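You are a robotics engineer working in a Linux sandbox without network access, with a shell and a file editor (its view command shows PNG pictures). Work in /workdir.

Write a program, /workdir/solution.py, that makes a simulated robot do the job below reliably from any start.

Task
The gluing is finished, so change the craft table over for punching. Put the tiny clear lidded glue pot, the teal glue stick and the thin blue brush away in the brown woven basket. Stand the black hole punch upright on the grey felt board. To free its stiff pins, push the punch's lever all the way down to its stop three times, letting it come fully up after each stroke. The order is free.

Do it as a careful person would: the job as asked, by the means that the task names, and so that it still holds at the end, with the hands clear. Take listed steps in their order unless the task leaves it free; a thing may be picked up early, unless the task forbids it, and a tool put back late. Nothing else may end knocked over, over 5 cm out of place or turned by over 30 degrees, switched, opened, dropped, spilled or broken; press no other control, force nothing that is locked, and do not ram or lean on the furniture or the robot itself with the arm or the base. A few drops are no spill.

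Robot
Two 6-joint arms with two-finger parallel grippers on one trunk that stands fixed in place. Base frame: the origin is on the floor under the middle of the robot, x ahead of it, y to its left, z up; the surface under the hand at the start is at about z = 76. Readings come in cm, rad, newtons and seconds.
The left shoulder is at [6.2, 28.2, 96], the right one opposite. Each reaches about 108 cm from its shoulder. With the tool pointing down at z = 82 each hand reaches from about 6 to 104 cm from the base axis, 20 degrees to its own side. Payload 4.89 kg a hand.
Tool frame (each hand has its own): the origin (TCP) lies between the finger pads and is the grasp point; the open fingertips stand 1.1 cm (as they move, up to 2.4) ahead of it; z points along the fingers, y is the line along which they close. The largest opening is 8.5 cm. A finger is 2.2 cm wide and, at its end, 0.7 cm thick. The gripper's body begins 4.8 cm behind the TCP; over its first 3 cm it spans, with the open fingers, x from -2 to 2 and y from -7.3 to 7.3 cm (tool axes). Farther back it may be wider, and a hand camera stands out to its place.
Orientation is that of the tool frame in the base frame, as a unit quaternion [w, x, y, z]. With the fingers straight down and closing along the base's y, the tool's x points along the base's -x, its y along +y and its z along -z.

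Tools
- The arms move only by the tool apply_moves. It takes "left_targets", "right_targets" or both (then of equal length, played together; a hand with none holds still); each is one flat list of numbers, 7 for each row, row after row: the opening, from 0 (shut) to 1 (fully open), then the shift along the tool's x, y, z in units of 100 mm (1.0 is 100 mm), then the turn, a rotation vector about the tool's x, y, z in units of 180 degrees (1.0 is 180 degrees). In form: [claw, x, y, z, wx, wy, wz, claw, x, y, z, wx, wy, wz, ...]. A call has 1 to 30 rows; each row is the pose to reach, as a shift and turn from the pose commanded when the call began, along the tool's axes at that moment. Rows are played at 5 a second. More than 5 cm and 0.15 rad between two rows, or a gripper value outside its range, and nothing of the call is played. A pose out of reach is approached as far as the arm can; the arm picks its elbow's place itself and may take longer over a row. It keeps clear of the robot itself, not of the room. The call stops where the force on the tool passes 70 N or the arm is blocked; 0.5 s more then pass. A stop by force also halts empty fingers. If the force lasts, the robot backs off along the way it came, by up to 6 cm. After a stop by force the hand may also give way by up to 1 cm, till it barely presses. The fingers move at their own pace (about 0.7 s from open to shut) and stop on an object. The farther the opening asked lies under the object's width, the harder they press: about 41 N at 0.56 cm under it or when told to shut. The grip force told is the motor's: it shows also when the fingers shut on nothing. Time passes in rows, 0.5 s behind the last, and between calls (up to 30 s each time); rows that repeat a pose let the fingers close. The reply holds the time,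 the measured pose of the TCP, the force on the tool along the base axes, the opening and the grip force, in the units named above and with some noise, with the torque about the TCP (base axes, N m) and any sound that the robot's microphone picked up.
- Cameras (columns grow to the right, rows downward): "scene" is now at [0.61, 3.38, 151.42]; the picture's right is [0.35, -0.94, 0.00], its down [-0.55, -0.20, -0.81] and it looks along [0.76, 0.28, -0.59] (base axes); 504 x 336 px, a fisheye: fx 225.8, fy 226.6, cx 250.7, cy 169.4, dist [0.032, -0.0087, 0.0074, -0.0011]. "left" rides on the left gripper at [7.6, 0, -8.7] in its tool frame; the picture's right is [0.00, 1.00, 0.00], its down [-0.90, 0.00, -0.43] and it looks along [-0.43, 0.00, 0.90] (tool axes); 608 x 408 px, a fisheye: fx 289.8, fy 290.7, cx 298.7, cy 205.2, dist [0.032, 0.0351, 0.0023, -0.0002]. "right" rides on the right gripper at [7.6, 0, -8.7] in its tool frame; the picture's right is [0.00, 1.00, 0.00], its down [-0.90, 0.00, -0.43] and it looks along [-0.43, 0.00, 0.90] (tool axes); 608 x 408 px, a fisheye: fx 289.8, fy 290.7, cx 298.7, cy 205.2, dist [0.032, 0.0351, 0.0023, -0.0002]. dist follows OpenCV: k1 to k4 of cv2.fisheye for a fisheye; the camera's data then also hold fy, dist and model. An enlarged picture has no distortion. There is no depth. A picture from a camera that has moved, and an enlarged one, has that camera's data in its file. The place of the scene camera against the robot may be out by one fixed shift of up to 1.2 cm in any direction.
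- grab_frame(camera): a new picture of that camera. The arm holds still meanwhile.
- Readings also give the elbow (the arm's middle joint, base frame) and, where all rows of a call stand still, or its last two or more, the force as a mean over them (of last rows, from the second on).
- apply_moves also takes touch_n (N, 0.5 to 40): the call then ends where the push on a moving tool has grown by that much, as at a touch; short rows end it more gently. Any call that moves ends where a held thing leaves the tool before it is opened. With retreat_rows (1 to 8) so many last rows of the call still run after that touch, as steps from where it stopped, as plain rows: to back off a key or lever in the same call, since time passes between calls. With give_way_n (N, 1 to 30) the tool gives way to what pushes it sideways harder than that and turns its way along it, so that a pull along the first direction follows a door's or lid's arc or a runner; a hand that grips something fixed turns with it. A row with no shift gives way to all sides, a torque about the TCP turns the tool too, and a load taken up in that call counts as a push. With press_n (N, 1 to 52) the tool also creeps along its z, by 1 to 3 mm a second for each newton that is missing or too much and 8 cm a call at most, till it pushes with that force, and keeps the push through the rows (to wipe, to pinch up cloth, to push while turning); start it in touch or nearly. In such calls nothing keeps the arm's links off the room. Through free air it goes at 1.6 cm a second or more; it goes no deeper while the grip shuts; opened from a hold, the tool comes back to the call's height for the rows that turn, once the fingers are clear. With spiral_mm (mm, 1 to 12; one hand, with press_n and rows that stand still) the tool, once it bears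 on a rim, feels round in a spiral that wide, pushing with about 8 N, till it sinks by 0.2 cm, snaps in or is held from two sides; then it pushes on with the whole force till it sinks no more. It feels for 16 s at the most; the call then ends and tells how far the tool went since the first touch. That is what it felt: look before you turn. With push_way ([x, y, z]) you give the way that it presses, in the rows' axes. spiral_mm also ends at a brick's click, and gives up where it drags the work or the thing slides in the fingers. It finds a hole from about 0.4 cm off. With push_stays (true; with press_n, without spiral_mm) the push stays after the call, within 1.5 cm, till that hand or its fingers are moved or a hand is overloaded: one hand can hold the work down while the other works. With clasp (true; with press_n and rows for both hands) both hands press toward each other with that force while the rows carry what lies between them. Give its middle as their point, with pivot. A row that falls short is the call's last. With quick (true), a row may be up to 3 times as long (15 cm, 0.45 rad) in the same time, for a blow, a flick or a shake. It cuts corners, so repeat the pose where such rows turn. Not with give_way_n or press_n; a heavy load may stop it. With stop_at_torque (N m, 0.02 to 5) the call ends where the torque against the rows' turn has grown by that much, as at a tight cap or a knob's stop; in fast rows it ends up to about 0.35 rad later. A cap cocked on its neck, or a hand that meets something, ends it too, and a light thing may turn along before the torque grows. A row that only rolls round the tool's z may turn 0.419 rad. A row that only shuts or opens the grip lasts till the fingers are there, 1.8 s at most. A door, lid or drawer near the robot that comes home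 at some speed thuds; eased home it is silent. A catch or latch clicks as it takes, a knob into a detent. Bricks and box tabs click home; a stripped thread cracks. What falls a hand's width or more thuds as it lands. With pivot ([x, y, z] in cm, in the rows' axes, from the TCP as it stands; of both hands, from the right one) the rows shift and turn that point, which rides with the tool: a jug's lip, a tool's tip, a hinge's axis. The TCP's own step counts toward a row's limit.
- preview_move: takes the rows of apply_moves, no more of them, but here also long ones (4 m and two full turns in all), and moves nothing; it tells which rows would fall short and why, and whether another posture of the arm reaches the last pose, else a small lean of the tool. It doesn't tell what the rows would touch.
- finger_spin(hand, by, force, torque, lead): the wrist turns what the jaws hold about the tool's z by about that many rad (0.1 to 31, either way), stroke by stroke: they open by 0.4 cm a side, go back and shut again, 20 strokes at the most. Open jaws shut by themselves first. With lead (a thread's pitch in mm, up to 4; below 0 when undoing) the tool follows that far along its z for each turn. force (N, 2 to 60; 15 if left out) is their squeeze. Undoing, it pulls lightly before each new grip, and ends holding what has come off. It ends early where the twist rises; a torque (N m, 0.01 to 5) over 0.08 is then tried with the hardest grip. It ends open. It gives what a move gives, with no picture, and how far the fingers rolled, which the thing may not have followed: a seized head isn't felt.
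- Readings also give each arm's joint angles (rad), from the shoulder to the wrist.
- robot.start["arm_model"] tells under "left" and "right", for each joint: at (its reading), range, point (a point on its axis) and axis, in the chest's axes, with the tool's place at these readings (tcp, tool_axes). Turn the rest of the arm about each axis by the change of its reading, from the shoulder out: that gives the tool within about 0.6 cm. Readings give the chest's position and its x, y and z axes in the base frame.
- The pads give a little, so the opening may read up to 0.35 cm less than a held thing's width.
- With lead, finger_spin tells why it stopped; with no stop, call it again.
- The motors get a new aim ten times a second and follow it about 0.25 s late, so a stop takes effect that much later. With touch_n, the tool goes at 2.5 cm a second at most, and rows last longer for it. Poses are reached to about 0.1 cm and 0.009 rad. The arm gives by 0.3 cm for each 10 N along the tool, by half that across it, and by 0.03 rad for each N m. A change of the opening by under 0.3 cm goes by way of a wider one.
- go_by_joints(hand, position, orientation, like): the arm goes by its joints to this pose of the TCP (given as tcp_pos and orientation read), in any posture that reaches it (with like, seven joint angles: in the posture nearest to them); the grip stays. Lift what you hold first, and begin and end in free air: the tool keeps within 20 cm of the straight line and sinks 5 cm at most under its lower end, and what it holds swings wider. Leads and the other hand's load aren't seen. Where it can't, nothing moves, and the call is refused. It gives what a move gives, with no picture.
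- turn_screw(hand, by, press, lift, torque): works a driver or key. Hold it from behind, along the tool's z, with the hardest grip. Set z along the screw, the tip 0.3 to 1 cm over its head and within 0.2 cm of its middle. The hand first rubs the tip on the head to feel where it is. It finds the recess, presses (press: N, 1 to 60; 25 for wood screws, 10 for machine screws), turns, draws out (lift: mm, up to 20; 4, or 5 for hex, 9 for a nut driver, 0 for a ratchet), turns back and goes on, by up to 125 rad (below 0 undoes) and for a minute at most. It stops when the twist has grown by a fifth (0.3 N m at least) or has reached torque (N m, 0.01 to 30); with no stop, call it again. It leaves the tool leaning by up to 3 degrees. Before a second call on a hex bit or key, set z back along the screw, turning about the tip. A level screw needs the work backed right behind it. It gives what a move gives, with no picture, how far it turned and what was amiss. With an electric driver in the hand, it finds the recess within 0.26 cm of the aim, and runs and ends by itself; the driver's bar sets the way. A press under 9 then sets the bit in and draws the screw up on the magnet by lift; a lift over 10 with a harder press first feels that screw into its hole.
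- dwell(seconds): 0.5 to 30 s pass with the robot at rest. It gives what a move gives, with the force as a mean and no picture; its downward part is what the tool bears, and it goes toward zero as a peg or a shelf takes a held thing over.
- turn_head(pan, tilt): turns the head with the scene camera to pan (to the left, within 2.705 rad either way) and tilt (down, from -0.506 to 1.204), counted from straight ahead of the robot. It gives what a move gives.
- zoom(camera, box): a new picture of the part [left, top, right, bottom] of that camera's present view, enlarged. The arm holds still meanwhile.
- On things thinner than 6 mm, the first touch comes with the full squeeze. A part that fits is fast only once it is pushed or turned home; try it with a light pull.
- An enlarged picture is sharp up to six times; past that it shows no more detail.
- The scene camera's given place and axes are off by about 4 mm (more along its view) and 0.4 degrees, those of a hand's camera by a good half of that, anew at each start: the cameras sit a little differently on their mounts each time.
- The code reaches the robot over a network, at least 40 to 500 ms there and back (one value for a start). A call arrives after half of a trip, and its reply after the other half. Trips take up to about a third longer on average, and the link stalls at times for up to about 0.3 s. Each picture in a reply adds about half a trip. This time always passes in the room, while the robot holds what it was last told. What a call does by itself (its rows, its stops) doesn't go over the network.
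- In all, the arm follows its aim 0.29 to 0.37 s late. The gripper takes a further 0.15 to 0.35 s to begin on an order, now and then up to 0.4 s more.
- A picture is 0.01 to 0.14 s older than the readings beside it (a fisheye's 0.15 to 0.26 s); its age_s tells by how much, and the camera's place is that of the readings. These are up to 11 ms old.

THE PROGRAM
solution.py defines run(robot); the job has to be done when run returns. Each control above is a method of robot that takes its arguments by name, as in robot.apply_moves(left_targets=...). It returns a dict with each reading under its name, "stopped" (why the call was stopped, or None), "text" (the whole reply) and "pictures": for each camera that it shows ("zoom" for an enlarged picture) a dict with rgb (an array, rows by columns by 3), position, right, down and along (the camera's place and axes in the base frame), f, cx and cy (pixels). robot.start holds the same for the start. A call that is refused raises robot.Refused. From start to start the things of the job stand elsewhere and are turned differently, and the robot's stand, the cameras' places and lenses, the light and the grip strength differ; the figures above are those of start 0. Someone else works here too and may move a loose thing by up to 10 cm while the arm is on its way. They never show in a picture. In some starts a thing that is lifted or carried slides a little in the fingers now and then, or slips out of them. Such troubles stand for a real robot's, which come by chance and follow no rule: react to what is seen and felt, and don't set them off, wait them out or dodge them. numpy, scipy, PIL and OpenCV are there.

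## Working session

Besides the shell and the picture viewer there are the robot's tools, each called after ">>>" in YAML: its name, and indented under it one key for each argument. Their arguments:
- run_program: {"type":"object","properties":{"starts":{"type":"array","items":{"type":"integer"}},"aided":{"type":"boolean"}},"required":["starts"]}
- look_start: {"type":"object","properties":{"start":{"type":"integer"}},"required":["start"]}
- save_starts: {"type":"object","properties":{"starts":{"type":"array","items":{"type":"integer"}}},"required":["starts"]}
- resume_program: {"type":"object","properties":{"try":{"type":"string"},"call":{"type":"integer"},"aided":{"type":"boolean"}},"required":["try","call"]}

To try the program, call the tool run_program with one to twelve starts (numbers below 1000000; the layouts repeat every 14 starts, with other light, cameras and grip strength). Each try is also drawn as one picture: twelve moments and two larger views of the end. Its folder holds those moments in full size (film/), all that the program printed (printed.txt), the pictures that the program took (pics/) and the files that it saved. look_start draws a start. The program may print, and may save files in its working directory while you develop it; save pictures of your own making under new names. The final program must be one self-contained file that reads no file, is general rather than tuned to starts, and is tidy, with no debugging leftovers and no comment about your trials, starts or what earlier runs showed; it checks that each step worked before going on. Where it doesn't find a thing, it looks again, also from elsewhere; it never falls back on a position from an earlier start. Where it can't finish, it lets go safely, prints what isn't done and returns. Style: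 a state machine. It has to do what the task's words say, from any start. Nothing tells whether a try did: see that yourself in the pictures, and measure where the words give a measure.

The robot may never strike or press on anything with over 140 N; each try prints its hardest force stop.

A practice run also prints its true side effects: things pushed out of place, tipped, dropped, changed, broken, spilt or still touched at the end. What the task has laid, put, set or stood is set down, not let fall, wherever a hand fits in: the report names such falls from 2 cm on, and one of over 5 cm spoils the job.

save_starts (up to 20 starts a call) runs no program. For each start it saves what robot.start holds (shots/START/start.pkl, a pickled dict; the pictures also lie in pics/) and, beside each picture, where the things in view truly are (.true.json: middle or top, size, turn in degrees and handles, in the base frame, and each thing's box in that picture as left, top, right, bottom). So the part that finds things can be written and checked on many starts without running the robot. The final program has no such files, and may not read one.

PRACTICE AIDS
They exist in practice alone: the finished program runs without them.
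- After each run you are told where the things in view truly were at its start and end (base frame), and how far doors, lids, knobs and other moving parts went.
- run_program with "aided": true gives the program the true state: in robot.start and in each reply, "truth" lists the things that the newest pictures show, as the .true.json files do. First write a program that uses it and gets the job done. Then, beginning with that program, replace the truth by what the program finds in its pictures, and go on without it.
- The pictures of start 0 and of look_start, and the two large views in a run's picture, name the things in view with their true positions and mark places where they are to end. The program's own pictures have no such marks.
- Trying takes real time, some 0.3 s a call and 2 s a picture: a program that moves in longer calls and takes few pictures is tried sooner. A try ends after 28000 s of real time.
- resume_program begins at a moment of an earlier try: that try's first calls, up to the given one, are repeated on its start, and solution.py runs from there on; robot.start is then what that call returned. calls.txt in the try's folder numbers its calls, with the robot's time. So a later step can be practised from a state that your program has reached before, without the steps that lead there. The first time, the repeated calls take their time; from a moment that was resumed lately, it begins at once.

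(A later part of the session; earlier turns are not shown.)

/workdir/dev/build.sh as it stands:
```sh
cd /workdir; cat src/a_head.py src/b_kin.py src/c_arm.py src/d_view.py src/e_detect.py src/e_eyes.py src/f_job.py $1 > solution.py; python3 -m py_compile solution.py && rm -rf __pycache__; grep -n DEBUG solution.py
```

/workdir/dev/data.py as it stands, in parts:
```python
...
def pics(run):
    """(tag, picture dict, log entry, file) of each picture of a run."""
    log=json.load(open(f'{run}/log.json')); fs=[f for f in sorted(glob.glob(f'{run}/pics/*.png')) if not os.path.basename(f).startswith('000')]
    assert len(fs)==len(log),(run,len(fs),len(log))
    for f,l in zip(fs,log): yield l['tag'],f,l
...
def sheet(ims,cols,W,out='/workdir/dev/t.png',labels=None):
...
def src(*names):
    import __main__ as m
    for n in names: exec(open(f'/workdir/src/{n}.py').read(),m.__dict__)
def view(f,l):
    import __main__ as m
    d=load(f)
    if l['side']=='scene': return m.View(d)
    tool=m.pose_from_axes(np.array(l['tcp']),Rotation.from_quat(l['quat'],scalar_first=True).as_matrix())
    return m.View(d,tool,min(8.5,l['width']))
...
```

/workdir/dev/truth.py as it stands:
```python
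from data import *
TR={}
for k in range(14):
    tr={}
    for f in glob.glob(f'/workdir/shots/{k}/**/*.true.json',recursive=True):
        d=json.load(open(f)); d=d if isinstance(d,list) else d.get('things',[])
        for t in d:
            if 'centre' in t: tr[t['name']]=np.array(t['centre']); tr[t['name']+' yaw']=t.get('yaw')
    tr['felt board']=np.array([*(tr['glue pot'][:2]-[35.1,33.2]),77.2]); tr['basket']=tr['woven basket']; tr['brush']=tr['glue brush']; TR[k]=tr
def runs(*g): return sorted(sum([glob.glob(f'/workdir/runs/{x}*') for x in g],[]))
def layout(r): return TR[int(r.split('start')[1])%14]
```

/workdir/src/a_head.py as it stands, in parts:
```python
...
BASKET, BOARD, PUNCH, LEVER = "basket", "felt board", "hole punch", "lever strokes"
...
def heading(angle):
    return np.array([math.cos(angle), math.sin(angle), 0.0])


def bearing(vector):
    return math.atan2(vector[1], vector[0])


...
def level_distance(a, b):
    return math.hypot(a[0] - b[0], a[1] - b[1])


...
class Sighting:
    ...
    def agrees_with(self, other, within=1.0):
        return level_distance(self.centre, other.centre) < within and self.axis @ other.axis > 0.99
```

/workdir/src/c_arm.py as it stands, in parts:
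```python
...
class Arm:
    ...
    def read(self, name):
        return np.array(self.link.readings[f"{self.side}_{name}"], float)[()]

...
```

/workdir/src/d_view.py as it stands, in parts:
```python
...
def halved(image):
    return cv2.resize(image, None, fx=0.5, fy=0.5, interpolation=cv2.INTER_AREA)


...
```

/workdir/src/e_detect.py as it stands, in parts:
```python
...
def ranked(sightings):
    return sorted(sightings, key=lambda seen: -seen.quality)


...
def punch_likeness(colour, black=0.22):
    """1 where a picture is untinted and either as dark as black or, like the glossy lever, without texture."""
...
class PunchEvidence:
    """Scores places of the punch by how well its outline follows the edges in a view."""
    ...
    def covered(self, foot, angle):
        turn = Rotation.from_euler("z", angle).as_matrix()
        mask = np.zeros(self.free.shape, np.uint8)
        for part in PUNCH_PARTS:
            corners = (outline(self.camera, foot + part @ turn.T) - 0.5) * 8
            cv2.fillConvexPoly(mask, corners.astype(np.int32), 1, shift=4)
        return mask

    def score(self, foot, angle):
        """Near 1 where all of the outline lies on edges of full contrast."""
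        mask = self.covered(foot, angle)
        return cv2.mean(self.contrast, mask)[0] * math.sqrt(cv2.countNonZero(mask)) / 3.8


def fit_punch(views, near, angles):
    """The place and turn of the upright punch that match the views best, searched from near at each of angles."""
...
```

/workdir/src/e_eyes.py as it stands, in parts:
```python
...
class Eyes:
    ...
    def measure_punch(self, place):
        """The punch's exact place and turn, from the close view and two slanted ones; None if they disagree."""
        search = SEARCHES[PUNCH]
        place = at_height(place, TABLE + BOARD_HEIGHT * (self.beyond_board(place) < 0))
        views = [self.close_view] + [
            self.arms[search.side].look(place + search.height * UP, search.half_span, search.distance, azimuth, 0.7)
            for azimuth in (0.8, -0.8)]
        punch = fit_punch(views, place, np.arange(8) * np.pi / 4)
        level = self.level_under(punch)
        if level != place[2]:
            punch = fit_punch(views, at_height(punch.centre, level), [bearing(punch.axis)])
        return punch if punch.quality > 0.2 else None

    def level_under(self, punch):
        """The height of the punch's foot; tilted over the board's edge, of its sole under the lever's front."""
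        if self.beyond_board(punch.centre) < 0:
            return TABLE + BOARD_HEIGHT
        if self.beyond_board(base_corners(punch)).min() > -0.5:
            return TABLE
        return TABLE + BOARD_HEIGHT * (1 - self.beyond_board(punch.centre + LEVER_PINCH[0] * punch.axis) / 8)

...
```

>>> run_program:
  starts: [430,431,432,433,434,435,436,437,438,439,440,441]

```text
start 430: the program ran to its end; ended at 306 s after 228 calls; force stops 0; side effects: none; picture: runs/025_start430/film.png
truly, at the start (base frame, cm): glue stick middle [72.4, 13.2, 80.8], turned 123.0 degrees; woven basket middle [53.2, 22.9, 83.3], turned 37.0 degrees; glue pot middle [89.1, 24.2, 77.2], turned -178.0 degrees; glue brush middle [83.3, 4.6, 76.6], turned 32.0 degrees; hole punch middle [44.5, -39.0, 77.9], turned 119.0 degrees; felt ironing board top [54.0, -9.0, 77.2], turned -90.0 degrees; hole punch lever middle [45.4, -38.5, 81.8], turned to -0.0 degrees (shut 0.0, open 16.0); basket handle middle [48.7, 28.6, 88.6], turned to 97.0 degrees (shut -97.0, open 97.0); felt ironing board middle [54.0, -9.0, 76.6], turned -90.0 degrees
truly, at the end (base frame, cm): glue stick middle [51.2, 22.5, 81.5], turned 124.0 degrees; woven basket middle [53.2, 22.9, 83.3], turned 37.0 degrees; glue pot middle [55.8, 22.5, 77.7], turned -178.0 degrees; glue brush middle [53.8, 24.7, 82.5], turned 78.0 degrees; hole punch middle [53.1, -8.9, 79.1], turned 75.0 degrees; felt ironing board top [53.9, -8.9, 77.2], turned -90.0 degrees; hole punch lever middle [54.1, -9.2, 83.0], turned to -0.0 degrees (shut 0.0, open 16.0); basket handle middle [48.7, 28.6, 88.6], turned to 97.0 degrees (shut -97.0, open 97.0); glue pot lid middle [55.8, 22.5, 78.8], turned to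 -0.0 degrees (shut 0.0, open 150.0)
truly, parts that move: hole punch lever turns from 0 (shut) to 16 (open) degrees: -0 at the start, -0 to 16 on the way, -0 at the end; basket handle turns from -97 (shut) to 97 (open) degrees: 97 at the start, 97 to 97 on the way, 97 at the end; glue pot lid turns from 0 (shut) to 150 (open) degrees: -0 at the start, -0 to -0 on the way, -0 at the end
All done.

start 431: the program ran to its end; ended at 350 s after 231 calls; force stops 0; side effects: none; picture: runs/025_start431/film.png
truly, at the start (base frame, cm): glue stick middle [67.4, 1.7, 80.8], turned -12.0 degrees; woven basket middle [48.4, 28.3, 83.3], turned -9.0 degrees; glue pot middle [89.1, 29.2, 77.2], turned -178.0 degrees; glue brush middle [83.4, 9.5, 76.6], turned 32.0 degrees; hole punch middle [47.1, -46.6, 77.9], turned -61.0 degrees; felt ironing board top [54.0, -4.0, 77.2], turned -90.0 degrees; hole punch lever middle [46.2, -47.1, 81.8], turned to -0.0 degrees (shut 0.0, open 16.0); basket handle middle [49.3, 35.4, 88.6], turned to 97.0 degrees (shut -97.0, open 97.0)
truly, at the end (base frame, cm): glue stick middle [46.0, 28.4, 81.5], turned -1.0 degrees; woven basket middle [48.4, 28.3, 83.3], turned -9.0 degrees; glue pot middle [50.8, 28.4, 77.7], turned -178.0 degrees; glue brush middle [48.9, 29.5, 82.9], turned 85.0 degrees; hole punch middle [54.5, -3.9, 79.1], turned -1.0 degrees; felt ironing board top [54.0, -3.9, 77.2], turned -90.0 degrees; hole punch lever middle [54.4, -4.9, 83.0], turned to -0.0 degrees (shut 0.0, open 16.0); basket handle middle [49.3, 35.4, 88.6], turned to 97.0 degrees (shut -97.0, open 97.0)
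truly, parts that move: hole punch lever turns from 0 (shut) to 16 (open) degrees: -0 at the start, -0 to 16 on the way, -0 at the end; basket handle turns from -97 (shut) to 97 (open) degrees: 97 at the start, 97 to 97 on the way, 97 at the end; glue pot lid turns from 0 (shut) to 150 (open) degrees: -0 at the start, -0 to -0 on the way, -0 at the end
All done.

start 432: the program ran to its end; ended at 312 s after 228 calls; force stops 0; side effects: none; picture: runs/025_start432/film.png
truly, at the start (base frame, cm): glue stick middle [61.5, 5.0, 80.8], turned 18.0 degrees; woven basket middle [53.4, 27.2, 83.3], turned -8.0 degrees; glue pot middle [84.1, 24.2, 77.2], turned -178.0 degrees; glue brush middle [78.3, 4.6, 76.6], turned 32.0 degrees; hole punch middle [45.7, -50.1, 77.9], turned 130.0 degrees; felt ironing board top [49.0, -9.0, 77.2], turned -90.0 degrees; hole punch lever middle [46.5, -49.4, 81.8], turned to -0.0 degrees (shut 0.0, open 16.0); basket handle middle [54.2, 34.4, 88.6], turned to 97.0 degrees (shut -97.0, open 97.0)
truly, at the end (base frame, cm): glue stick middle [51.0, 27.1, 81.5], turned 18.0 degrees; woven basket middle [53.4, 27.1, 83.3], turned -8.0 degrees; glue pot middle [55.7, 27.0, 77.7], turned -179.0 degrees; glue brush middle [54.0, 28.4, 82.9], turned 82.0 degrees; hole punch middle [49.1, -8.8, 79.1], turned 84.0 degrees; felt ironing board top [48.9, -8.9, 77.2], turned -90.0 degrees; hole punch lever middle [50.2, -8.9, 83.0], turned to -0.0 degrees (shut 0.0, open 16.0); basket handle middle [54.3, 34.3, 88.6], turned to 97.0 degrees (shut -97.0, open 97.0)
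truly, parts that move: hole punch lever turns from 0 (shut) to 16 (open) degrees: -0 at the start, -0 to 16 on the way, -0 at the end; basket handle turns from -97 (shut) to 97 (open) degrees: 97 at the start, 97 to 97 on the way, 97 at the end; glue pot lid turns from 0 (shut) to 150 (open) degrees: -0 at the start, -0 to -0 on the way, -0 at the end
All done.

start 433: the program ran to its end; ended at 316 s after 222 calls; force stops 0; side effects: none; picture: runs/025_start433/film.png
truly, at the start (base frame, cm): glue stick middle [47.4, 21.8, 80.8], turned -48.0 degrees; woven basket middle [60.8, 39.8, 83.3], turned 87.0 degrees; glue pot middle [89.1, 34.2, 77.2], turned -178.0 degrees; glue brush middle [83.3, 14.6, 76.6], turned 32.0 degrees; hole punch middle [56.9, -36.1, 77.9], turned 132.0 degrees; felt ironing board top [54.0, 1.0, 77.2], turned -90.0 degrees; hole punch lever middle [57.7, -35.4, 81.8], turned to -0.0 degrees (shut 0.0, open 16.0); basket handle middle [53.6, 40.0, 88.6], turned to 97.0 degrees (shut -97.0, open 97.0); felt ironing board middle [54.0, 1.0, 76.6], turned -90.0 degrees
truly, at the end (base frame, cm): glue stick middle [59.1, 39.8, 81.5], turned -49.0 degrees; woven basket middle [60.8, 39.8, 83.3], turned 86.0 degrees; glue pot middle [63.3, 39.9, 77.7], turned -178.0 degrees; glue brush middle [61.9, 41.3, 83.0], turned 94.0 degrees; hole punch middle [54.0, 0.4, 79.1], turned 58.0 degrees; felt ironing board top [53.9, 1.1, 77.2], turned -90.0 degrees; hole punch lever middle [54.9, -0.1, 83.0], turned to -0.0 degrees (shut 0.0, open 16.0); basket handle middle [53.6, 40.0, 88.6], turned to 97.0 degrees (shut -97.0, open 97.0)
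truly, parts that move: hole punch lever turns from 0 (shut) to 16 (open) degrees: -0 at the start, -0 to 16 on the way, -0 at the end; basket handle turns from -97 (shut) to 97 (open) degrees: 97 at the start, 97 to 97 on the way, 97 at the end; glue pot lid turns from 0 (shut) to 150 (open) degrees: -0 at the start, -0 to -0 on the way, -0 at the end
All done.

start 434: the program ran to its end; ended at 320 s after 219 calls; force stops 0; side effects: none; picture: runs/025_start434/film.png
truly, at the start (base frame, cm): glue stick middle [63.4, 17.2, 80.8], turned 177.0 degrees; woven basket middle [49.6, 31.1, 83.3], turned -3.0 degrees; glue pot middle [84.1, 29.2, 77.2], turned -178.0 degrees; glue brush middle [78.3, 9.6, 76.6], turned 32.0 degrees; hole punch middle [59.5, -32.6, 77.9], turned -99.0 degrees; felt ironing board top [49.0, -4.0, 77.2], turned -90.0 degrees; hole punch lever middle [58.5, -32.4, 81.8], turned to -0.0 degrees (shut 0.0, open 16.0); basket handle middle [49.8, 38.3, 88.6], turned to 97.0 degrees (shut -97.0, open 97.0); glue pot lid middle [84.0, 29.3, 78.3], turned to -0.0 degrees (shut 0.0, open 150.0); paper plate middle [81.6, 31.7, 76.7], turned 180.0 degrees; chrysanthemum sprig middle [85.7, 31.3, 76.6], turned 180.0 degrees
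truly, at the end (base frame, cm): glue stick middle [47.8, 30.9, 81.5], turned -176.0 degrees; woven basket middle [49.6, 31.1, 83.3], turned -3.0 degrees; glue pot middle [52.1, 30.8, 77.7], turned -179.0 degrees; glue brush middle [51.3, 32.0, 83.0], turned 73.0 degrees; hole punch middle [50.7, -3.8, 79.1], turned -69.0 degrees; felt ironing board top [49.2, -3.9, 77.2], turned -90.0 degrees; hole punch lever middle [49.7, -4.1, 83.0], turned to -0.0 degrees (shut 0.0, open 16.0); basket handle middle [49.8, 38.3, 88.6], turned to 97.0 degrees (shut -97.0, open 97.0); glue pot lid middle [52.1, 30.8, 78.8], turned to -0.0 degrees (shut 0.0, open 150.0)
truly, parts that move: hole punch lever turns from 0 (shut) to 16 (open) degrees: -0 at the start, -0 to 16 on the way, -0 at the end; basket handle turns from -97 (shut) to 97 (open) degrees: 97 at the start, 97 to 97 on the way, 97 at the end; glue pot lid turns from 0 (shut) to 150 (open) degrees: -0 at the start, -0 to -0 on the way, -0 at the end
All done.

start 435: the program ran to its end; ended at 353 s after 230 calls; force stops 0; side effects: none; picture: runs/025_start435/film.png
truly, at the start (base frame, cm): glue stick middle [64.4, 2.1, 80.8], turned -117.0 degrees; woven basket middle [44.4, 28.7, 83.3], turned 97.0 degrees; glue pot middle [84.1, 29.2, 77.2], turned -178.0 degrees; glue brush middle [78.4, 9.5, 76.6], turned 32.0 degrees; hole punch middle [38.8, -45.9, 77.9], turned 107.0 degrees; felt ironing board top [49.0, -4.0, 77.2], turned -90.0 degrees; hole punch lever middle [39.8, -45.6, 81.8], turned to -0.0 degrees (shut 0.0, open 16.0); basket handle middle [37.3, 27.6, 88.6], turned to 97.0 degrees (shut -97.0, open 97.0); paper plate middle [81.1, -39.4, 76.7], turned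 180.0 degrees; felt ironing board middle [49.0, -4.0, 76.6], turned -90.0 degrees; hydrangea card middle [85.3, -51.2, 76.7], turned -177.0 degrees; ruled pad middle [81.0, -56.5, 76.3], turned -179.0 degrees
truly, at the end (base frame, cm): glue stick middle [42.7, 28.7, 81.5], turned -117.0 degrees; woven basket middle [44.4, 28.6, 83.3], turned 97.0 degrees; glue pot middle [47.0, 28.7, 77.7], turned -161.0 degrees; glue brush middle [45.1, 30.2, 83.0], turned 81.0 degrees; hole punch middle [49.2, -4.1, 79.1], turned 77.0 degrees; felt ironing board top [48.9, -4.0, 77.2], turned -90.0 degrees; hole punch lever middle [50.2, -4.4, 83.0], turned to -0.0 degrees (shut 0.0, open 16.0); basket handle middle [37.3, 27.5, 88.6], turned to 97.0 degrees (shut -97.0, open 97.0); glue pot lid middle [46.9, 28.6, 78.8], turned to -0.0 degrees (shut 0.0, open 150.0)
truly, parts that move: hole punch lever turns from 0 (shut) to 16 (open) degrees: -0 at the start, -0 to 16 on the way, -0 at the end; basket handle turns from -97 (shut) to 97 (open) degrees: 97 at the start, 97 to 97 on the way, 97 at the end; glue pot lid turns from 0 (shut) to 150 (open) degrees: -0 at the start, -0 to -0 on the way, -0 at the end
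All done.

start 436: the program ran to its end; ended at 320 s after 226 calls; force stops 0; side effects: none; picture: runs/025_start436/film.png
truly, at the start (base frame, cm): glue stick middle [74.2, 10.0, 80.8], turned 42.0 degrees; woven basket middle [62.6, 30.9, 83.3], turned 47.0 degrees; glue pot middle [94.1, 24.2, 77.2], turned -178.0 degrees; glue brush middle [88.3, 4.5, 76.6], turned 32.0 degrees; hole punch middle [56.0, -51.6, 77.9], turned 80.0 degrees; felt ironing board top [59.0, -9.0, 77.2], turned -90.0 degrees; hole punch lever middle [57.0, -51.8, 81.8], turned to -0.0 degrees (shut 0.0, open 16.0); basket handle middle [57.2, 35.7, 88.6], turned to 97.0 degrees (shut -97.0, open 97.0); felt ironing board middle [59.0, -9.0, 76.6], turned -90.0 degrees
truly, at the end (base frame, cm): glue stick middle [61.0, 30.9, 81.5], turned 41.0 degrees; woven basket middle [62.7, 30.8, 83.3], turned 46.0 degrees; glue pot middle [65.3, 30.9, 77.7], turned -167.0 degrees; glue brush middle [63.6, 31.8, 83.0], turned 79.0 degrees; hole punch middle [59.2, -8.9, 79.1], turned 81.0 degrees; felt ironing board top [58.9, -9.0, 77.2], turned -90.0 degrees; hole punch lever middle [60.2, -9.1, 83.0], turned to -0.0 degrees (shut 0.0, open 16.0); basket handle middle [57.4, 35.7, 88.6], turned to 97.0 degrees (shut -97.0, open 97.0); glue pot lid middle [65.3, 30.9, 78.8], turned to -0.0 degrees (shut 0.0, open 150.0)
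truly, parts that move: hole punch lever turns from 0 (shut) to 16 (open) degrees: -0 at the start, -0 to 16 on the way, -0 at the end; basket handle turns from -97 (shut) to 97 (open) degrees: 97 at the start, 97 to 97 on the way, 97 at the end; glue pot lid turns from 0 (shut) to 150 (open) degrees: -0 at the start, -0 to -0 on the way, -0 at the end
All done.

start 437: the program ran to its end; ended at 323 s after 222 calls; force stops 0; side effects: none; picture: runs/025_start437/film.png
truly, at the start (base frame, cm): glue stick middle [64.0, -0.8, 80.8], turned -174.0 degrees; woven basket middle [55.2, 27.5, 83.3], turned -3.0 degrees; glue pot middle [84.1, 24.2, 77.2], turned -178.0 degrees; glue brush middle [78.3, 4.6, 76.6], turned 32.0 degrees; hole punch middle [49.4, -59.9, 77.9], turned 157.0 degrees; felt ironing board top [49.0, -9.0, 77.2], turned -90.0 degrees; hole punch lever middle [49.8, -58.9, 81.8], turned to -0.0 degrees (shut 0.0, open 16.0); basket handle middle [55.5, 34.7, 88.6], turned to 97.0 degrees (shut -97.0, open 97.0)
truly, at the end (base frame, cm): glue stick middle [53.4, 27.3, 81.5], turned -175.0 degrees; woven basket middle [55.2, 27.5, 83.3], turned -4.0 degrees; glue pot middle [57.7, 27.1, 77.7], turned -178.0 degrees; glue brush middle [56.9, 28.6, 83.1], turned 74.0 degrees; hole punch middle [48.9, -9.6, 79.1], turned 112.0 degrees; felt ironing board top [48.9, -9.0, 77.2], turned -90.0 degrees; hole punch lever middle [49.9, -9.3, 83.0], turned to -0.0 degrees (shut 0.0, open 16.0); basket handle middle [55.5, 34.7, 88.6], turned to 97.0 degrees (shut -97.0, open 97.0); glue pot lid middle [57.6, 27.1, 78.8], turned to -0.0 degrees (shut 0.0, open 150.0)
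truly, parts that move: hole punch lever turns from 0 (shut) to 16 (open) degrees: -0 at the start, -0 to 16 on the way, -0 at the end; basket handle turns from -97 (shut) to 97 (open) degrees: 97 at the start, 97 to 97 on the way, 97 at the end; glue pot lid turns from 0 (shut) to 150 (open) degrees: -0 at the start, -0 to -0 on the way, -0 at the end
All done.

start 438: the program ran to its end; ended at 346 s after 226 calls; force stops 0; side effects: none; picture: runs/025_start438/film.png
truly, at the start (base frame, cm): glue stick middle [68.1, 0.0, 80.8], turned 143.0 degrees; woven basket middle [63.2, 32.8, 83.3], turned 1.0 degrees; glue pot middle [89.1, 29.2, 77.2], turned -178.0 degrees; glue brush middle [83.4, 9.5, 76.6], turned 32.0 degrees; hole punch middle [49.7, -51.4, 77.9], turned 69.0 degrees; felt ironing board top [54.0, -4.0, 77.2], turned -90.0 degrees; hole punch lever middle [50.6, -51.8, 81.8], turned to -0.0 degrees (shut 0.0, open 16.0); basket handle middle [62.8, 40.0, 88.6], turned to 97.0 degrees (shut -97.0, open 97.0); felt ironing board middle [54.0, -4.0, 76.6], turned -90.0 degrees
truly, at the end (base frame, cm): glue stick middle [61.6, 32.6, 81.5], turned 157.0 degrees; woven basket middle [63.2, 32.8, 83.3], turned 1.0 degrees; glue pot middle [65.8, 32.6, 77.7], turned -179.0 degrees; glue brush middle [63.6, 34.0, 82.9], turned 96.0 degrees; hole punch middle [54.3, -4.2, 79.1], turned 69.0 degrees; felt ironing board top [53.9, -3.9, 77.2], turned -90.0 degrees; hole punch lever middle [55.3, -4.5, 83.0], turned to -0.0 degrees (shut 0.0, open 16.0); basket handle middle [62.9, 40.0, 88.6], turned to 97.0 degrees (shut -97.0, open 97.0); glue pot lid middle [65.7, 32.6, 78.8], turned to -0.0 degrees (shut 0.0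, open 150.0)
truly, parts that move: hole punch lever turns from 0 (shut) to 16 (open) degrees: -0 at the start, -0 to 16 on the way, -0 at the end; basket handle turns from -97 (shut) to 97 (open) degrees: 97 at the start, 97 to 97 on the way, 97 at the end; glue pot lid turns from 0 (shut) to 150 (open) degrees: -0 at the start, -0 to -0 on the way, -0 at the end
All done.

start 439: the program ran to its end; ended at 375 s after 228 calls; force stops 0; side effects: none; picture: runs/025_start439/film.png
truly, at the start (base frame, cm): glue stick middle [67.3, 13.6, 80.8], turned -70.0 degrees; woven basket middle [52.8, 40.6, 83.3], turned 140.0 degrees; glue pot middle [89.1, 34.2, 77.2], turned -178.0 degrees; glue brush middle [83.4, 14.5, 76.6], turned 32.0 degrees; hole punch middle [47.1, -46.0, 77.9], turned -145.0 degrees; felt ironing board top [54.0, 1.0, 77.2], turned -90.0 degrees; hole punch lever middle [46.5, -45.2, 81.8], turned to -0.0 degrees (shut 0.0, open 16.0); basket handle middle [48.3, 34.9, 88.6], turned to 97.0 degrees (shut -97.0, open 97.0); felt ironing board middle [54.0, 1.0, 76.6], turned -90.0 degrees
truly, at the end (base frame, cm): glue stick middle [51.2, 40.6, 81.5], turned -71.0 degrees; woven basket middle [52.9, 40.5, 83.3], turned 139.0 degrees; glue pot middle [55.4, 40.5, 77.7], turned -164.0 degrees; glue brush middle [53.2, 42.2, 83.0], turned 99.0 degrees; hole punch middle [54.8, 0.8, 79.1], turned -101.0 degrees; felt ironing board top [54.2, 1.0, 77.2], turned -90.0 degrees; hole punch lever middle [53.7, 1.0, 83.0], turned to -0.0 degrees (shut 0.0, open 16.0); basket handle middle [48.3, 35.0, 88.6], turned to 97.0 degrees (shut -97.0, open 97.0)
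truly, parts that move: hole punch lever turns from 0 (shut) to 16 (open) degrees: -0 at the start, -0 to 16 on the way, -0 at the end; basket handle turns from -97 (shut) to 97 (open) degrees: 97 at the start, 97 to 97 on the way, 97 at the end; glue pot lid turns from 0 (shut) to 150 (open) degrees: -0 at the start, -0 to -0 on the way, -0 at the end
All done.

start 440: the program ran to its end; ended at 329 s after 217 calls; force stops 0; side effects: none; picture: runs/025_start440/film.png
truly, at the start (base frame, cm): glue stick middle [47.2, 15.5, 80.8], turned -114.0 degrees; woven basket middle [57.0, 30.0, 83.3], turned 180.0 degrees; glue pot middle [89.1, 29.2, 77.2], turned -178.0 degrees; glue brush middle [83.4, 9.5, 76.6], turned 32.0 degrees; hole punch middle [59.2, -41.5, 77.9], turned 131.0 degrees; felt ironing board top [54.0, -4.0, 77.2], turned -90.0 degrees; hole punch lever middle [60.0, -40.8, 81.8], turned to -0.0 degrees (shut 0.0, open 16.0); basket handle middle [57.2, 22.8, 88.6], turned to 97.0 degrees (shut -97.0, open 97.0)
truly, at the end (base frame, cm): glue stick middle [55.4, 29.8, 81.5], turned -155.0 degrees; woven basket middle [57.0, 30.0, 83.3], turned 180.0 degrees; glue pot middle [59.7, 29.8, 77.7], turned -166.0 degrees; glue brush middle [58.4, 31.3, 83.0], turned 76.0 degrees; hole punch middle [53.9, -4.0, 79.1], turned 57.0 degrees; felt ironing board top [53.9, -3.9, 77.2], turned -90.0 degrees; hole punch lever middle [54.7, -4.6, 83.0], turned to -0.0 degrees (shut 0.0, open 16.0); basket handle middle [57.2, 22.8, 88.6], turned to 97.0 degrees (shut -97.0, open 97.0)
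truly, parts that move: hole punch lever turns from 0 (shut) to 16 (open) degrees: -0 at the start, -0 to 16 on the way, -0 at the end; basket handle turns from -97 (shut) to 97 (open) degrees: 97 at the start, 97 to 97 on the way, 97 at the end; glue pot lid turns from 0 (shut) to 150 (open) degrees: -0 at the start, -0 to -0 on the way, -0 at the end
All done.

start 441: the program ran to its end; ended at 357 s after 226 calls; force stops 0; side effects: none; picture: runs/025_start441/film.png
truly, at the start (base frame, cm): glue stick middle [73.8, 26.1, 80.8], turned -177.0 degrees; woven basket middle [56.0, 33.0, 83.3], turned -18.0 degrees; glue pot middle [89.1, 29.2, 77.2], turned -178.0 degrees; glue brush middle [83.3, 9.6, 76.6], turned 32.0 degrees; hole punch middle [46.1, -28.2, 77.9], turned -158.0 degrees; felt ironing board top [54.0, -4.0, 77.2], turned -90.0 degrees; hole punch lever middle [45.7, -27.2, 81.8], turned to -0.0 degrees (shut 0.0, open 16.0); basket handle middle [58.1, 39.9, 88.6], turned to 97.0 degrees (shut -97.0, open 97.0)
truly, at the end (base frame, cm): glue stick middle [54.4, 33.0, 81.5], turned -177.0 degrees; woven basket middle [56.0, 33.0, 83.3], turned -19.0 degrees; glue pot middle [58.5, 33.1, 77.7], turned -161.0 degrees; glue brush middle [56.4, 34.7, 83.0], turned 98.0 degrees; hole punch middle [53.6, -4.0, 79.1], turned 82.0 degrees; felt ironing board top [53.9, -3.9, 77.2], turned -90.0 degrees; hole punch lever middle [54.7, -4.2, 83.0], turned to -0.0 degrees (shut 0.0, open 16.0); basket handle middle [58.1, 39.9, 88.6], turned to 97.0 degrees (shut -97.0, open 97.0)
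truly, parts that move: hole punch lever turns from 0 (shut) to 16 (open) degrees: -0 at the start, -0 to 16 on the way, -0 at the end; basket handle turns from -97 (shut) to 97 (open) degrees: 97 at the start, 97 to 97 on the way, 97 at the end; glue pot lid turns from 0 (shut) to 150 (open) degrees: -0 at the start, -0 to -0 on the way, -0 at the end
All done.
```

```bash
cd /workdir; python3 - <<'E'
import glob,re,ast,collections,numpy as np
Q=collections.defaultdict(list)
for f in sorted(glob.glob('runs/02[45]_*/trace.txt')):
    state=None; last={}
    lines=open(f).read().splitlines()
    for i,l in enumerate(lines):
        if not l.startswith(' '):
            m=re.match(r'\S+ \S+ \S+ (\S+) (.*?) \[',l); 
            for k,v in last.items(): Q[(state,k)].append((v,f.split('/')[1]))
            state=m.group(1)+' '+m.group(2); last={}
        else:
            m=re.match(r'\s+\d+ (.*?) (\[.*)',l); r=ast.literal_eval(m.group(2))
            last[m.group(1)]=r[0][2] if r else 0
for k,v in sorted(Q.items()):
    v.sort(); print(k,len(v),v[:2],'med',v[len(v)//2][0])
E
```

```text
('approach_lever hole punch', 'fit') 26 [(0.16, '024_start312'), (0.17, '025_start438')] med 0.33
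('approach_thing brush', 'brush') 24 [(0.7, '025_start436'), (0.94, '024_start310')] med 0.99
('approach_thing glue pot', 'glue pot') 24 [(1.52, '025_start432'), (1.7, '024_start316')] med 1.9
('approach_thing glue stick', 'glue stick') 24 [(0.84, '024_start315'), (0.85, '024_start312')] med 0.91
('carry_punch hole punch', 'felt board') 24 [(1.0, '024_start316'), (1.27, '025_start439')] med 2.41
('carry_thing brush', 'basket') 24 [(0.21, '025_start438'), (0.21, '025_start441')] med 0.25
('carry_thing glue pot', 'basket') 24 [(0.22, '025_start432'), (0.24, '024_start316')] med 0.27
('carry_thing glue stick', 'basket') 24 [(0.23, '024_start316'), (0.23, '025_start432')] med 0.27
('check_basket brush', 'basket') 24 [(0.21, '024_start316'), (0.25, '024_start317')] med 0.27
('check_basket brush', 'brush') 24 [(0.88, '024_start313'), (0.89, '025_start430')] med 0.96
('check_basket glue pot', 'basket') 24 [(0.23, '024_start316'), (0.25, '024_start321')] med 0.28
('check_basket glue pot', 'glue pot') 24 [(2.59, '024_start321'), (2.65, '025_start437')] med 2.75
('check_basket glue stick', 'basket') 24 [(0.22, '024_start316'), (0.24, '025_start437')] med 0.27
('check_basket glue stick', 'glue stick') 24 [(0.84, '024_start316'), (0.84, '024_start317')] med 0.89
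('check_punch hole punch', 'felt board') 24 [(2.26, '025_start436'), (2.5, '025_start439')] med 2.7
('check_punch hole punch', 'fit') 24 [(0.2, '025_start439'), (0.21, '024_start313')] med 0.36
('check_punch hole punch', 'hole punch') 24 [(0.73, '024_start313'), (0.76, '024_start308')] med 0.95
('find_lever lever strokes', 'fit') 24 [(0.17, '025_start439'), (0.18, '024_start313')] med 0.33
('find_punch hole punch', 'felt board') 28 [(2.48, '025_start436'), (2.52, '025_start431')] med 2.77
('find_punch hole punch', 'fit') 28 [(0.29, '024_start308'), (0.33, '024_start313')] med 0.4
('find_punch hole punch', 'hole punch') 28 [(0.68, '025_start439'), (0.72, '024_start313')] med 0.88
('find_thing brush', 'brush') 24 [(0.98, '025_start432'), (0.99, '024_start314')] med 1.0
('find_thing glue pot', 'basket') 24 [(0.22, '024_start316'), (0.25, '024_start321')] med 0.28
('find_thing glue pot', 'glue pot') 24 [(1.48, '024_start317'), (1.57, '025_start437')] med 1.78
('find_thing glue stick', 'glue stick') 24 [(0.91, '024_start316'), (0.92, '025_start430')] med 0.96
('leave_lever lever strokes', 'fit') 24 [(0.16, '025_start439'), (0.2, '024_start313')] med 0.34
```

```bash
cd /workdir && grep -A8 check_punch runs/025_start439/trace.txt | cut -c1-150; grep -A4 -m1 approach_lever runs/024_start312/trace.txt | cut -c1-150; ls runs/025_start439/pics | tail -22; cat dev/rescore.py | head -40; cat dev/data.py | head -40
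```

```text
297.3 177 24 check_punch hole punch [ 4.39e+01 -1.50e-01  9.82e+01  1.69e+00 -7.00e-02  1.34e+00] 3.59
       24 felt board [([54.5, 0.5, 77.2], 90.0, 2.5)]
       25 hole punch [([51.25, 0.75, 76.0], 'U', 0.77)]
       27 fit [([54.56, 0.42, 77.2], 168.6, 0.2)]
322.3 193 28 find_lever lever strokes [43.93  8.24 99.23 -0.8  -0.36  0.  ] 8.49
       28 fit [([55.29, 0.56, 77.2], 168.7, 0.17)]
336.7 202 29 stroke_lever lever strokes [51.42  1.05 86.91 -0.2   0.    0.  ] 0.0
341.2 205 29 release_lever lever strokes [51.42  1.05 83.42 -0.2   0.    0.  ] 0.0
347.1 209 29 stroke_lever lever strokes [51.42  1.05 86.93 -0.2   0.    0.  ] 0.0
208.2 157 23 approach_lever hole punch [ 42.15 -43.7   98.01  -0.8   -0.36   0.  ] 8.51
       23 fit [([49.32, -50.6, 76.0], -21.8, 0.16)]
223.2 166 24 pinch_lever hole punch [ 59.51 -55.33  84.59  -1.96  -0.     1.33] 3.62
229.2 169 24 carry_punch hole punch [ 53.23 -52.72  82.9   -1.96  -0.     1.33] 0.91
       24 felt board [([54.75, -4.25, 77.2], 90.0, 2.73)]
168_zoom.json
168_zoom.png
172_zoom.json
172_zoom.png
175_zoom.json
175_zoom.png
186_zoom.json
186_zoom.png
199_zoom.json
199_zoom.png
217_zoom.json
217_zoom.png
220_zoom.json
220_zoom.png
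223_zoom.json
223_zoom.png
227_zoom.json
227_zoom.png
232_zoom.json
232_zoom.png
262_zoom.json
262_zoom.png
from truth import *; import sys,pickle
src('a_head','b_kin','c_arm','d_view','e_detect','e_eyes')
def balanced(v,top):
    c=blurred(v.camera['rgb'],1.5)[v.free>0]
    def pale(k):
        p=k.min(1); lo,hi=np.percentile(p,[88,99]); return k[(p>=lo)&(p<=hi)].mean(0)+1
    white=pale(c)
    if top:
        k=c[c.max(1)<top]; t=pale(k); white=t*white.mean()/t.mean()
    v.colour=v.camera['rgb'].astype(np.float32)/white.astype(np.float32)
def aim(v,z):
    h,w=v.free.shape; d=v.ray((w/2,h/2)); return v.eye+d*(z-v.eye[2])/d[2]
def inview(v,p,m=.08):
    px=project(v.camera,p); h,w=v.free.shape
    return m*w<px[0]<(1-m)*w and m*h<px[1]<(1-m)*h and v.free[int(px[1]),int(px[0])]>0
R=[]
for r in runs(*sys.argv[2:]):
    L=layout(r)
    for i,(tag,f,l) in enumerate(pics(r)):
        v=view(f,l); names=[]
        if l['side']=='left':
            if 'find_thing' in tag or 'approach' in tag: names.append(tag.split(' ',1)[1])
            names.append('basket')
        elif 'punch' in tag:
            names.append('felt board')
            if 'find_punch' in tag and l['side']=='right': names.append('hole punch')
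        for n in names:
            t=at_height(L[n],76.); c=aim(v,76.); big=np.linalg.norm(v.eye-c)>47
            if not inview(v,t+UP*SEARCHES[n].height): 
                if n!='felt board' or not big: continue
            near,hs=(c,28.) if big else (t,SEARCHES[n].half_span+1)
            if l['side']=='scene': near,hs=t,12.
            o=[]
            for top in (0,250):
                balanced(v,top); S=SEARCHES[n].spot(v,near,hs)
                good=[s for s in S if level_distance(s.centre,t)<2.5]; bad=[s for s in S if level_distance(s.centre,t)>=2.5]
                o.append((good[0].quality if good else np.nan, level_distance(good[0].centre,t) if good else np.nan, bad[0].quality if bad else np.nan))
            R.append((r.split('/')[-1],i,tag,n,big,l['side'],o))
pickle.dump(R,open(sys.argv[1],'wb'))
import json,glob,os,cv2,numpy as np
from scipy.spatial.transform import Rotation
def pics(run):
    """(tag, picture dict, log entry, file) of each picture of a run."""
    log=json.load(open(f'{run}/log.json')); fs=[f for f in sorted(glob.glob(f'{run}/pics/*.png')) if not os.path.basename(f).startswith('000')]
    assert len(fs)==len(log),(run,len(fs),len(log))
    for f,l in zip(fs,log): yield l['tag'],f,l
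def load(f):
    d=json.load(open(f[:-4]+'.json')); d={k:(np.array(v) if isinstance(v,list) else v) for k,v in d.items()}
    d['rgb']=cv2.imread(f)[:,:,::-1].copy(); return d
def sheet(ims,cols,W,out='/workdir/dev/t.png',labels=None):
    o=[]
    for i,im in enumerate(ims):
        if im.ndim==2: im=np.dstack([im]*3)
        if im.dtype!=np.uint8: im=np.clip(im*255,0,255).astype(np.uint8)
        im=cv2.resize(im[:,:,::-1],(W,int(W*im.shape[0]/im.shape[1])),interpolation=cv2.INTER_AREA if W<im.shape[1] else cv2.INTER_LINEAR).copy()
        if labels: cv2.putText(im,str(labels[i]),(3,14),0,0.5,(0,255,255),1)
        o.append(im)
    H=max(i.shape[0] for i in o); o=[np.pad(i,((0,H-i.shape[0]),(0,0),(0,0))) for i in o]
    while len(o)%cols: o.append(o[0]*0)
    cv2.imwrite(out,np.vstack([np.hstack(o[i:i+cols]) for i in range(0,len(o),cols)]))
def src(*names):
    import __main__ as m
    for n in names: exec(open(f'/workdir/src/{n}.py').read(),m.__dict__)
def view(f,l):
    import __main__ as m
    d=load(f)
    if l['side']=='scene': return m.View(d)
    tool=m.pose_from_axes(np.array(l['tcp']),Rotation.from_quat(l['quat'],scalar_first=True).as_matrix())
    return m.View(d,tool,min(8.5,l['width']))
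RUNS=[f'/workdir/runs/009_start{s}' for s in range(1,13)]
def T(l,n): return np.array(l['truth'][n]['centre'])
np.set_printoptions(precision=2,suppress=True,linewidth=170)
```

```bash
cd /workdir/dev && cat > pf.py <<'E'
from data import *; import sys
src('a_head','b_kin','c_arm','d_view','e_detect','e_eyes')
ims=[];labs=[]
for run,idx,foot,ang in (('025_start439',(25,26,27,28),(54.56,.42,77.2),168.6),('024_start312',(20,21,22,23),(49.6,-51.4,76.),-21)):
    P=list(pics('/workdir/runs/'+run)); row=[];row2=[]
    for i in idx:
        tag,f,l=P[i]; v=view(f,l); foot=np.array(foot); e=PunchEvidence(v,foot)
        im=v.camera['rgb'].copy(); m=cv2.resize(e.covered(foot,np.radians(ang)),im.shape[1::-1],interpolation=0)
        cv2.drawContours(im,cv2.findContours(m,0,1)[0],-1,(0,255,0),1)
        row.append(im); row2.append(punch_likeness(halved(v.colour),0.11 if foot[2]>76 else .22)); labs.append('%s %.2f'%(tag[:12],e.score(foot,np.radians(ang))))
    ims+=row+row2; labs+=['']*4
sheet(ims,4,300,labels=labs)
E
python3 pf.py
```

```text
(no output)
```

View /workdir/dev/t.png

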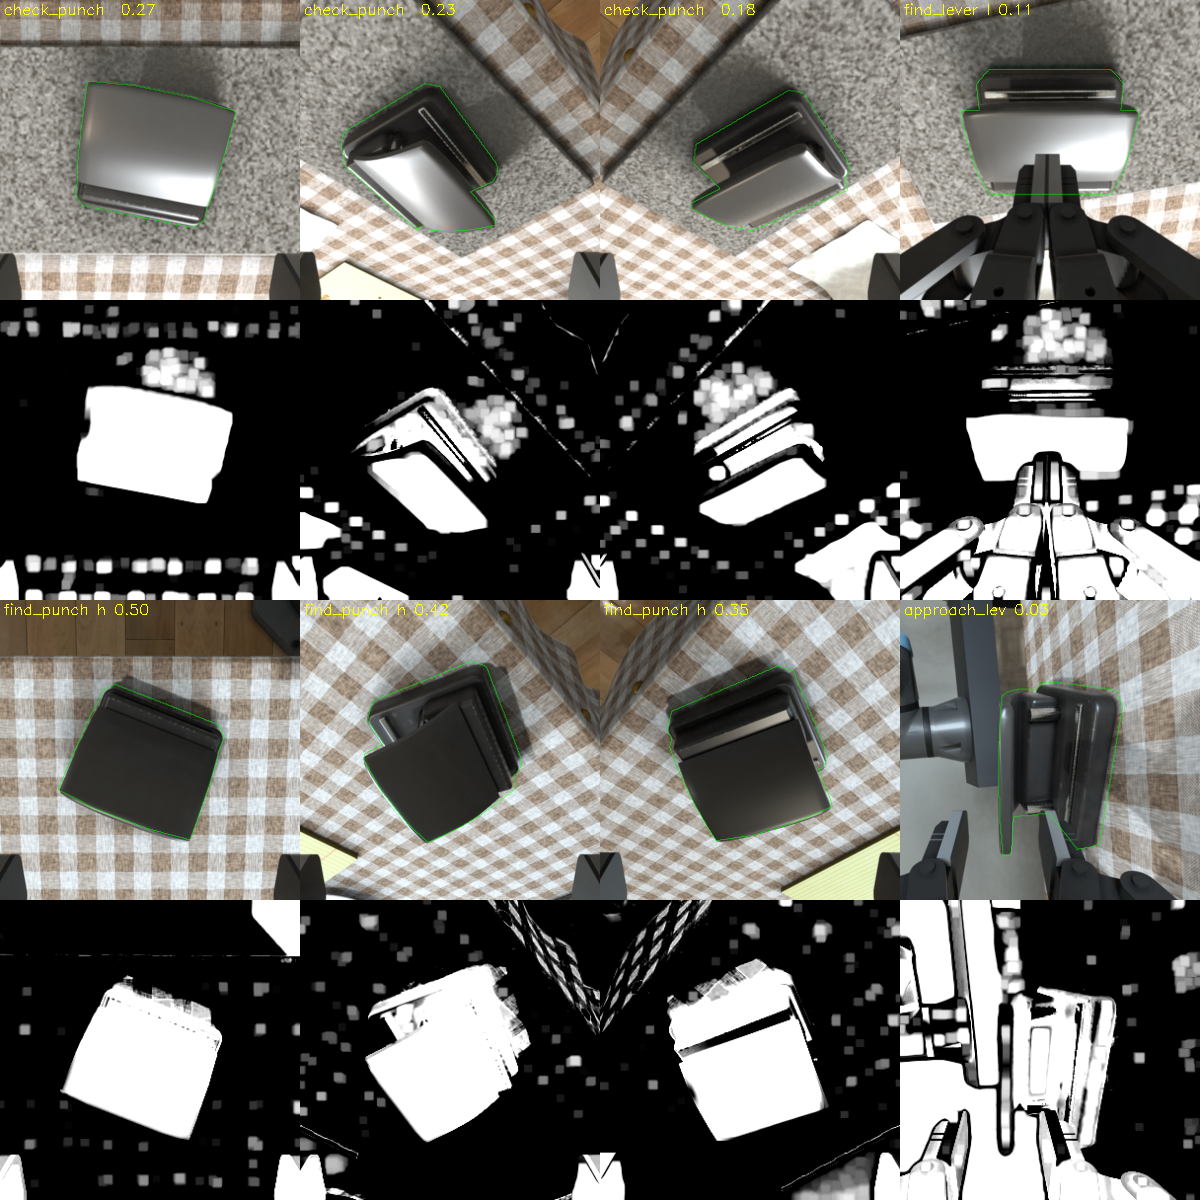

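```bash
cd /workdir/dev && cat > pf2.py <<'E'
from data import *; import sys,re,ast
src('a_head','b_kin','c_arm','d_view','e_detect','e_eyes')
from multiprocessing import Pool
def one(run):
    T=open(run+'/trace.txt').read(); m=re.search(r'check_punch.*?\n\s+(\d+) fit (\[.*?\])\n',T,re.S)
    if not m: return ''
    n=int(m.group(1)); (c,a,q),=ast.literal_eval(m.group(2)); P=list(pics(run)); V=[view(*P[i][1:]) for i in (n-2,n-1,n)]
    c=np.array(c); F=[fit_punch(V,c,[np.radians(a)+k*np.pi/4]) for k in range(8)]
    good=[f.quality for f in F if f.axis@heading(np.radians(a))>.98]; bad=[f.quality for f in F if f.axis@heading(np.radians(a))<=.98]
    off=[fit_punch(V,c+d,[np.radians(a)]) for d in ([0,11,0],[0,-11,0])]
    return '%s %.2f good %.2f bad %.2f off %s'%(run[-12:],q,max(good),max(bad),[round(float(o.quality),2) for o in off if level_distance(o.centre,c)>2])
with Pool(2) as p:
    for s in p.map(one,sorted(glob.glob('/workdir/runs/018_*')+glob.glob('/workdir/runs/02[45]_*'))): print(s)
E
OMP_NUM_THREADS=1 python3 pf2.py
```

```text
018_start196 0.31 good 0.29 bad 0.18 off [0.12]
018_start197 0.38 good 0.38 bad 0.24 off []
018_start198 0.38 good 0.32 bad 0.21 off [0.01]
018_start199 0.43 good 0.38 bad 0.23 off []
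018_start200 0.33 good 0.33 bad 0.19 off [-0.0]
018_start201 0.23 good 0.29 bad 0.19 off []
018_start202 0.44 good 0.42 bad 0.23 off [0.11, 0.01]
018_start203 0.39 good 0.37 bad 0.24 off []
018_start204 0.33 good 0.28 bad 0.20 off [0.01]
018_start205 0.35 good 0.32 bad 0.23 off [-0.01]
018_start206 0.39 good 0.36 bad 0.24 off [0.0]
018_start207 0.35 good 0.29 bad 0.17 off [0.01]
024_start308 0.30 good 0.30 bad 0.20 off [0.01, 0.05]
024_start309 0.37 good 0.37 bad 0.22 off []
024_start310 0.38 good 0.38 bad 0.20 off []
024_start311 0.38 good 0.38 bad 0.23 off []
024_start312 0.36 good 0.35 bad 0.26 off [0.01, -0.01]
024_start313 0.21 good 0.21 bad 0.16 off []
024_start314 0.39 good 0.38 bad 0.23 off [-0.0, 0.0]
024_start315 0.27 good 0.27 bad 0.19 off [-0.0, 0.15]
024_start316 0.27 good 0.27 bad 0.19 off [0.14, 0.14]
024_start317 0.35 good 0.35 bad 0.23 off [-0.0]
024_start320 0.36 good 0.36 bad 0.20 off []
024_start321 0.39 good 0.40 bad 0.22 off [0.01]
025_start430 0.36 good 0.36 bad 0.19 off [0.0]
025_start431 0.27 good 0.27 bad 0.18 off [0.0, 0.01]
025_start432 0.41 good 0.41 bad 0.22 off []
025_start433 0.33 good 0.34 bad 0.23 off [0.01]
025_start434 0.29 good 0.30 bad 0.20 off [0.01, 0.01]
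025_start435 0.40 good 0.40 bad 0.24 off []
025_start436 0.41 good 0.41 bad 0.22 off [0.07]
025_start437 0.37 good 0.38 bad 0.25 off [-0.0]
025_start438 0.37 good 0.37 bad 0.23 off [-0.0]
025_start439 0.20 good 0.20 bad 0.17 off [0.13, 0.03]
025_start440 0.38 good 0.38 bad 0.23 off [0.01]
025_start441 0.32 good 0.32 bad 0.21 off [0.01]
```

```bash
cd /workdir && python3 - <<'E'
p='src/e_eyes.py'; s=open(p).read()
a='''        punch = fit_punch(views, place, np.arange(8) * np.pi / 4)
        level = self.level_under(punch)
'''
b='''        fits = [fit_punch(views, place, np.arange(8) * np.pi / 4)]
        if PUNCH in self.known:          # glare weakens the outline, so a fit that was expected counts for more
            again = fit_punch(views, place, [bearing(self.known[PUNCH].axis)])
            if again.agrees_with(self.known[PUNCH], within=2.0):
                fits.append(replace(again, quality=again.quality + 0.07))
        punch = ranked(fits)[0]
        level = self.level_under(punch)
'''
assert a in s
open(p,'w').write(s.replace(a,b))
E
sh dev/build.sh dev/harness.py
```

```text
(no output)
```

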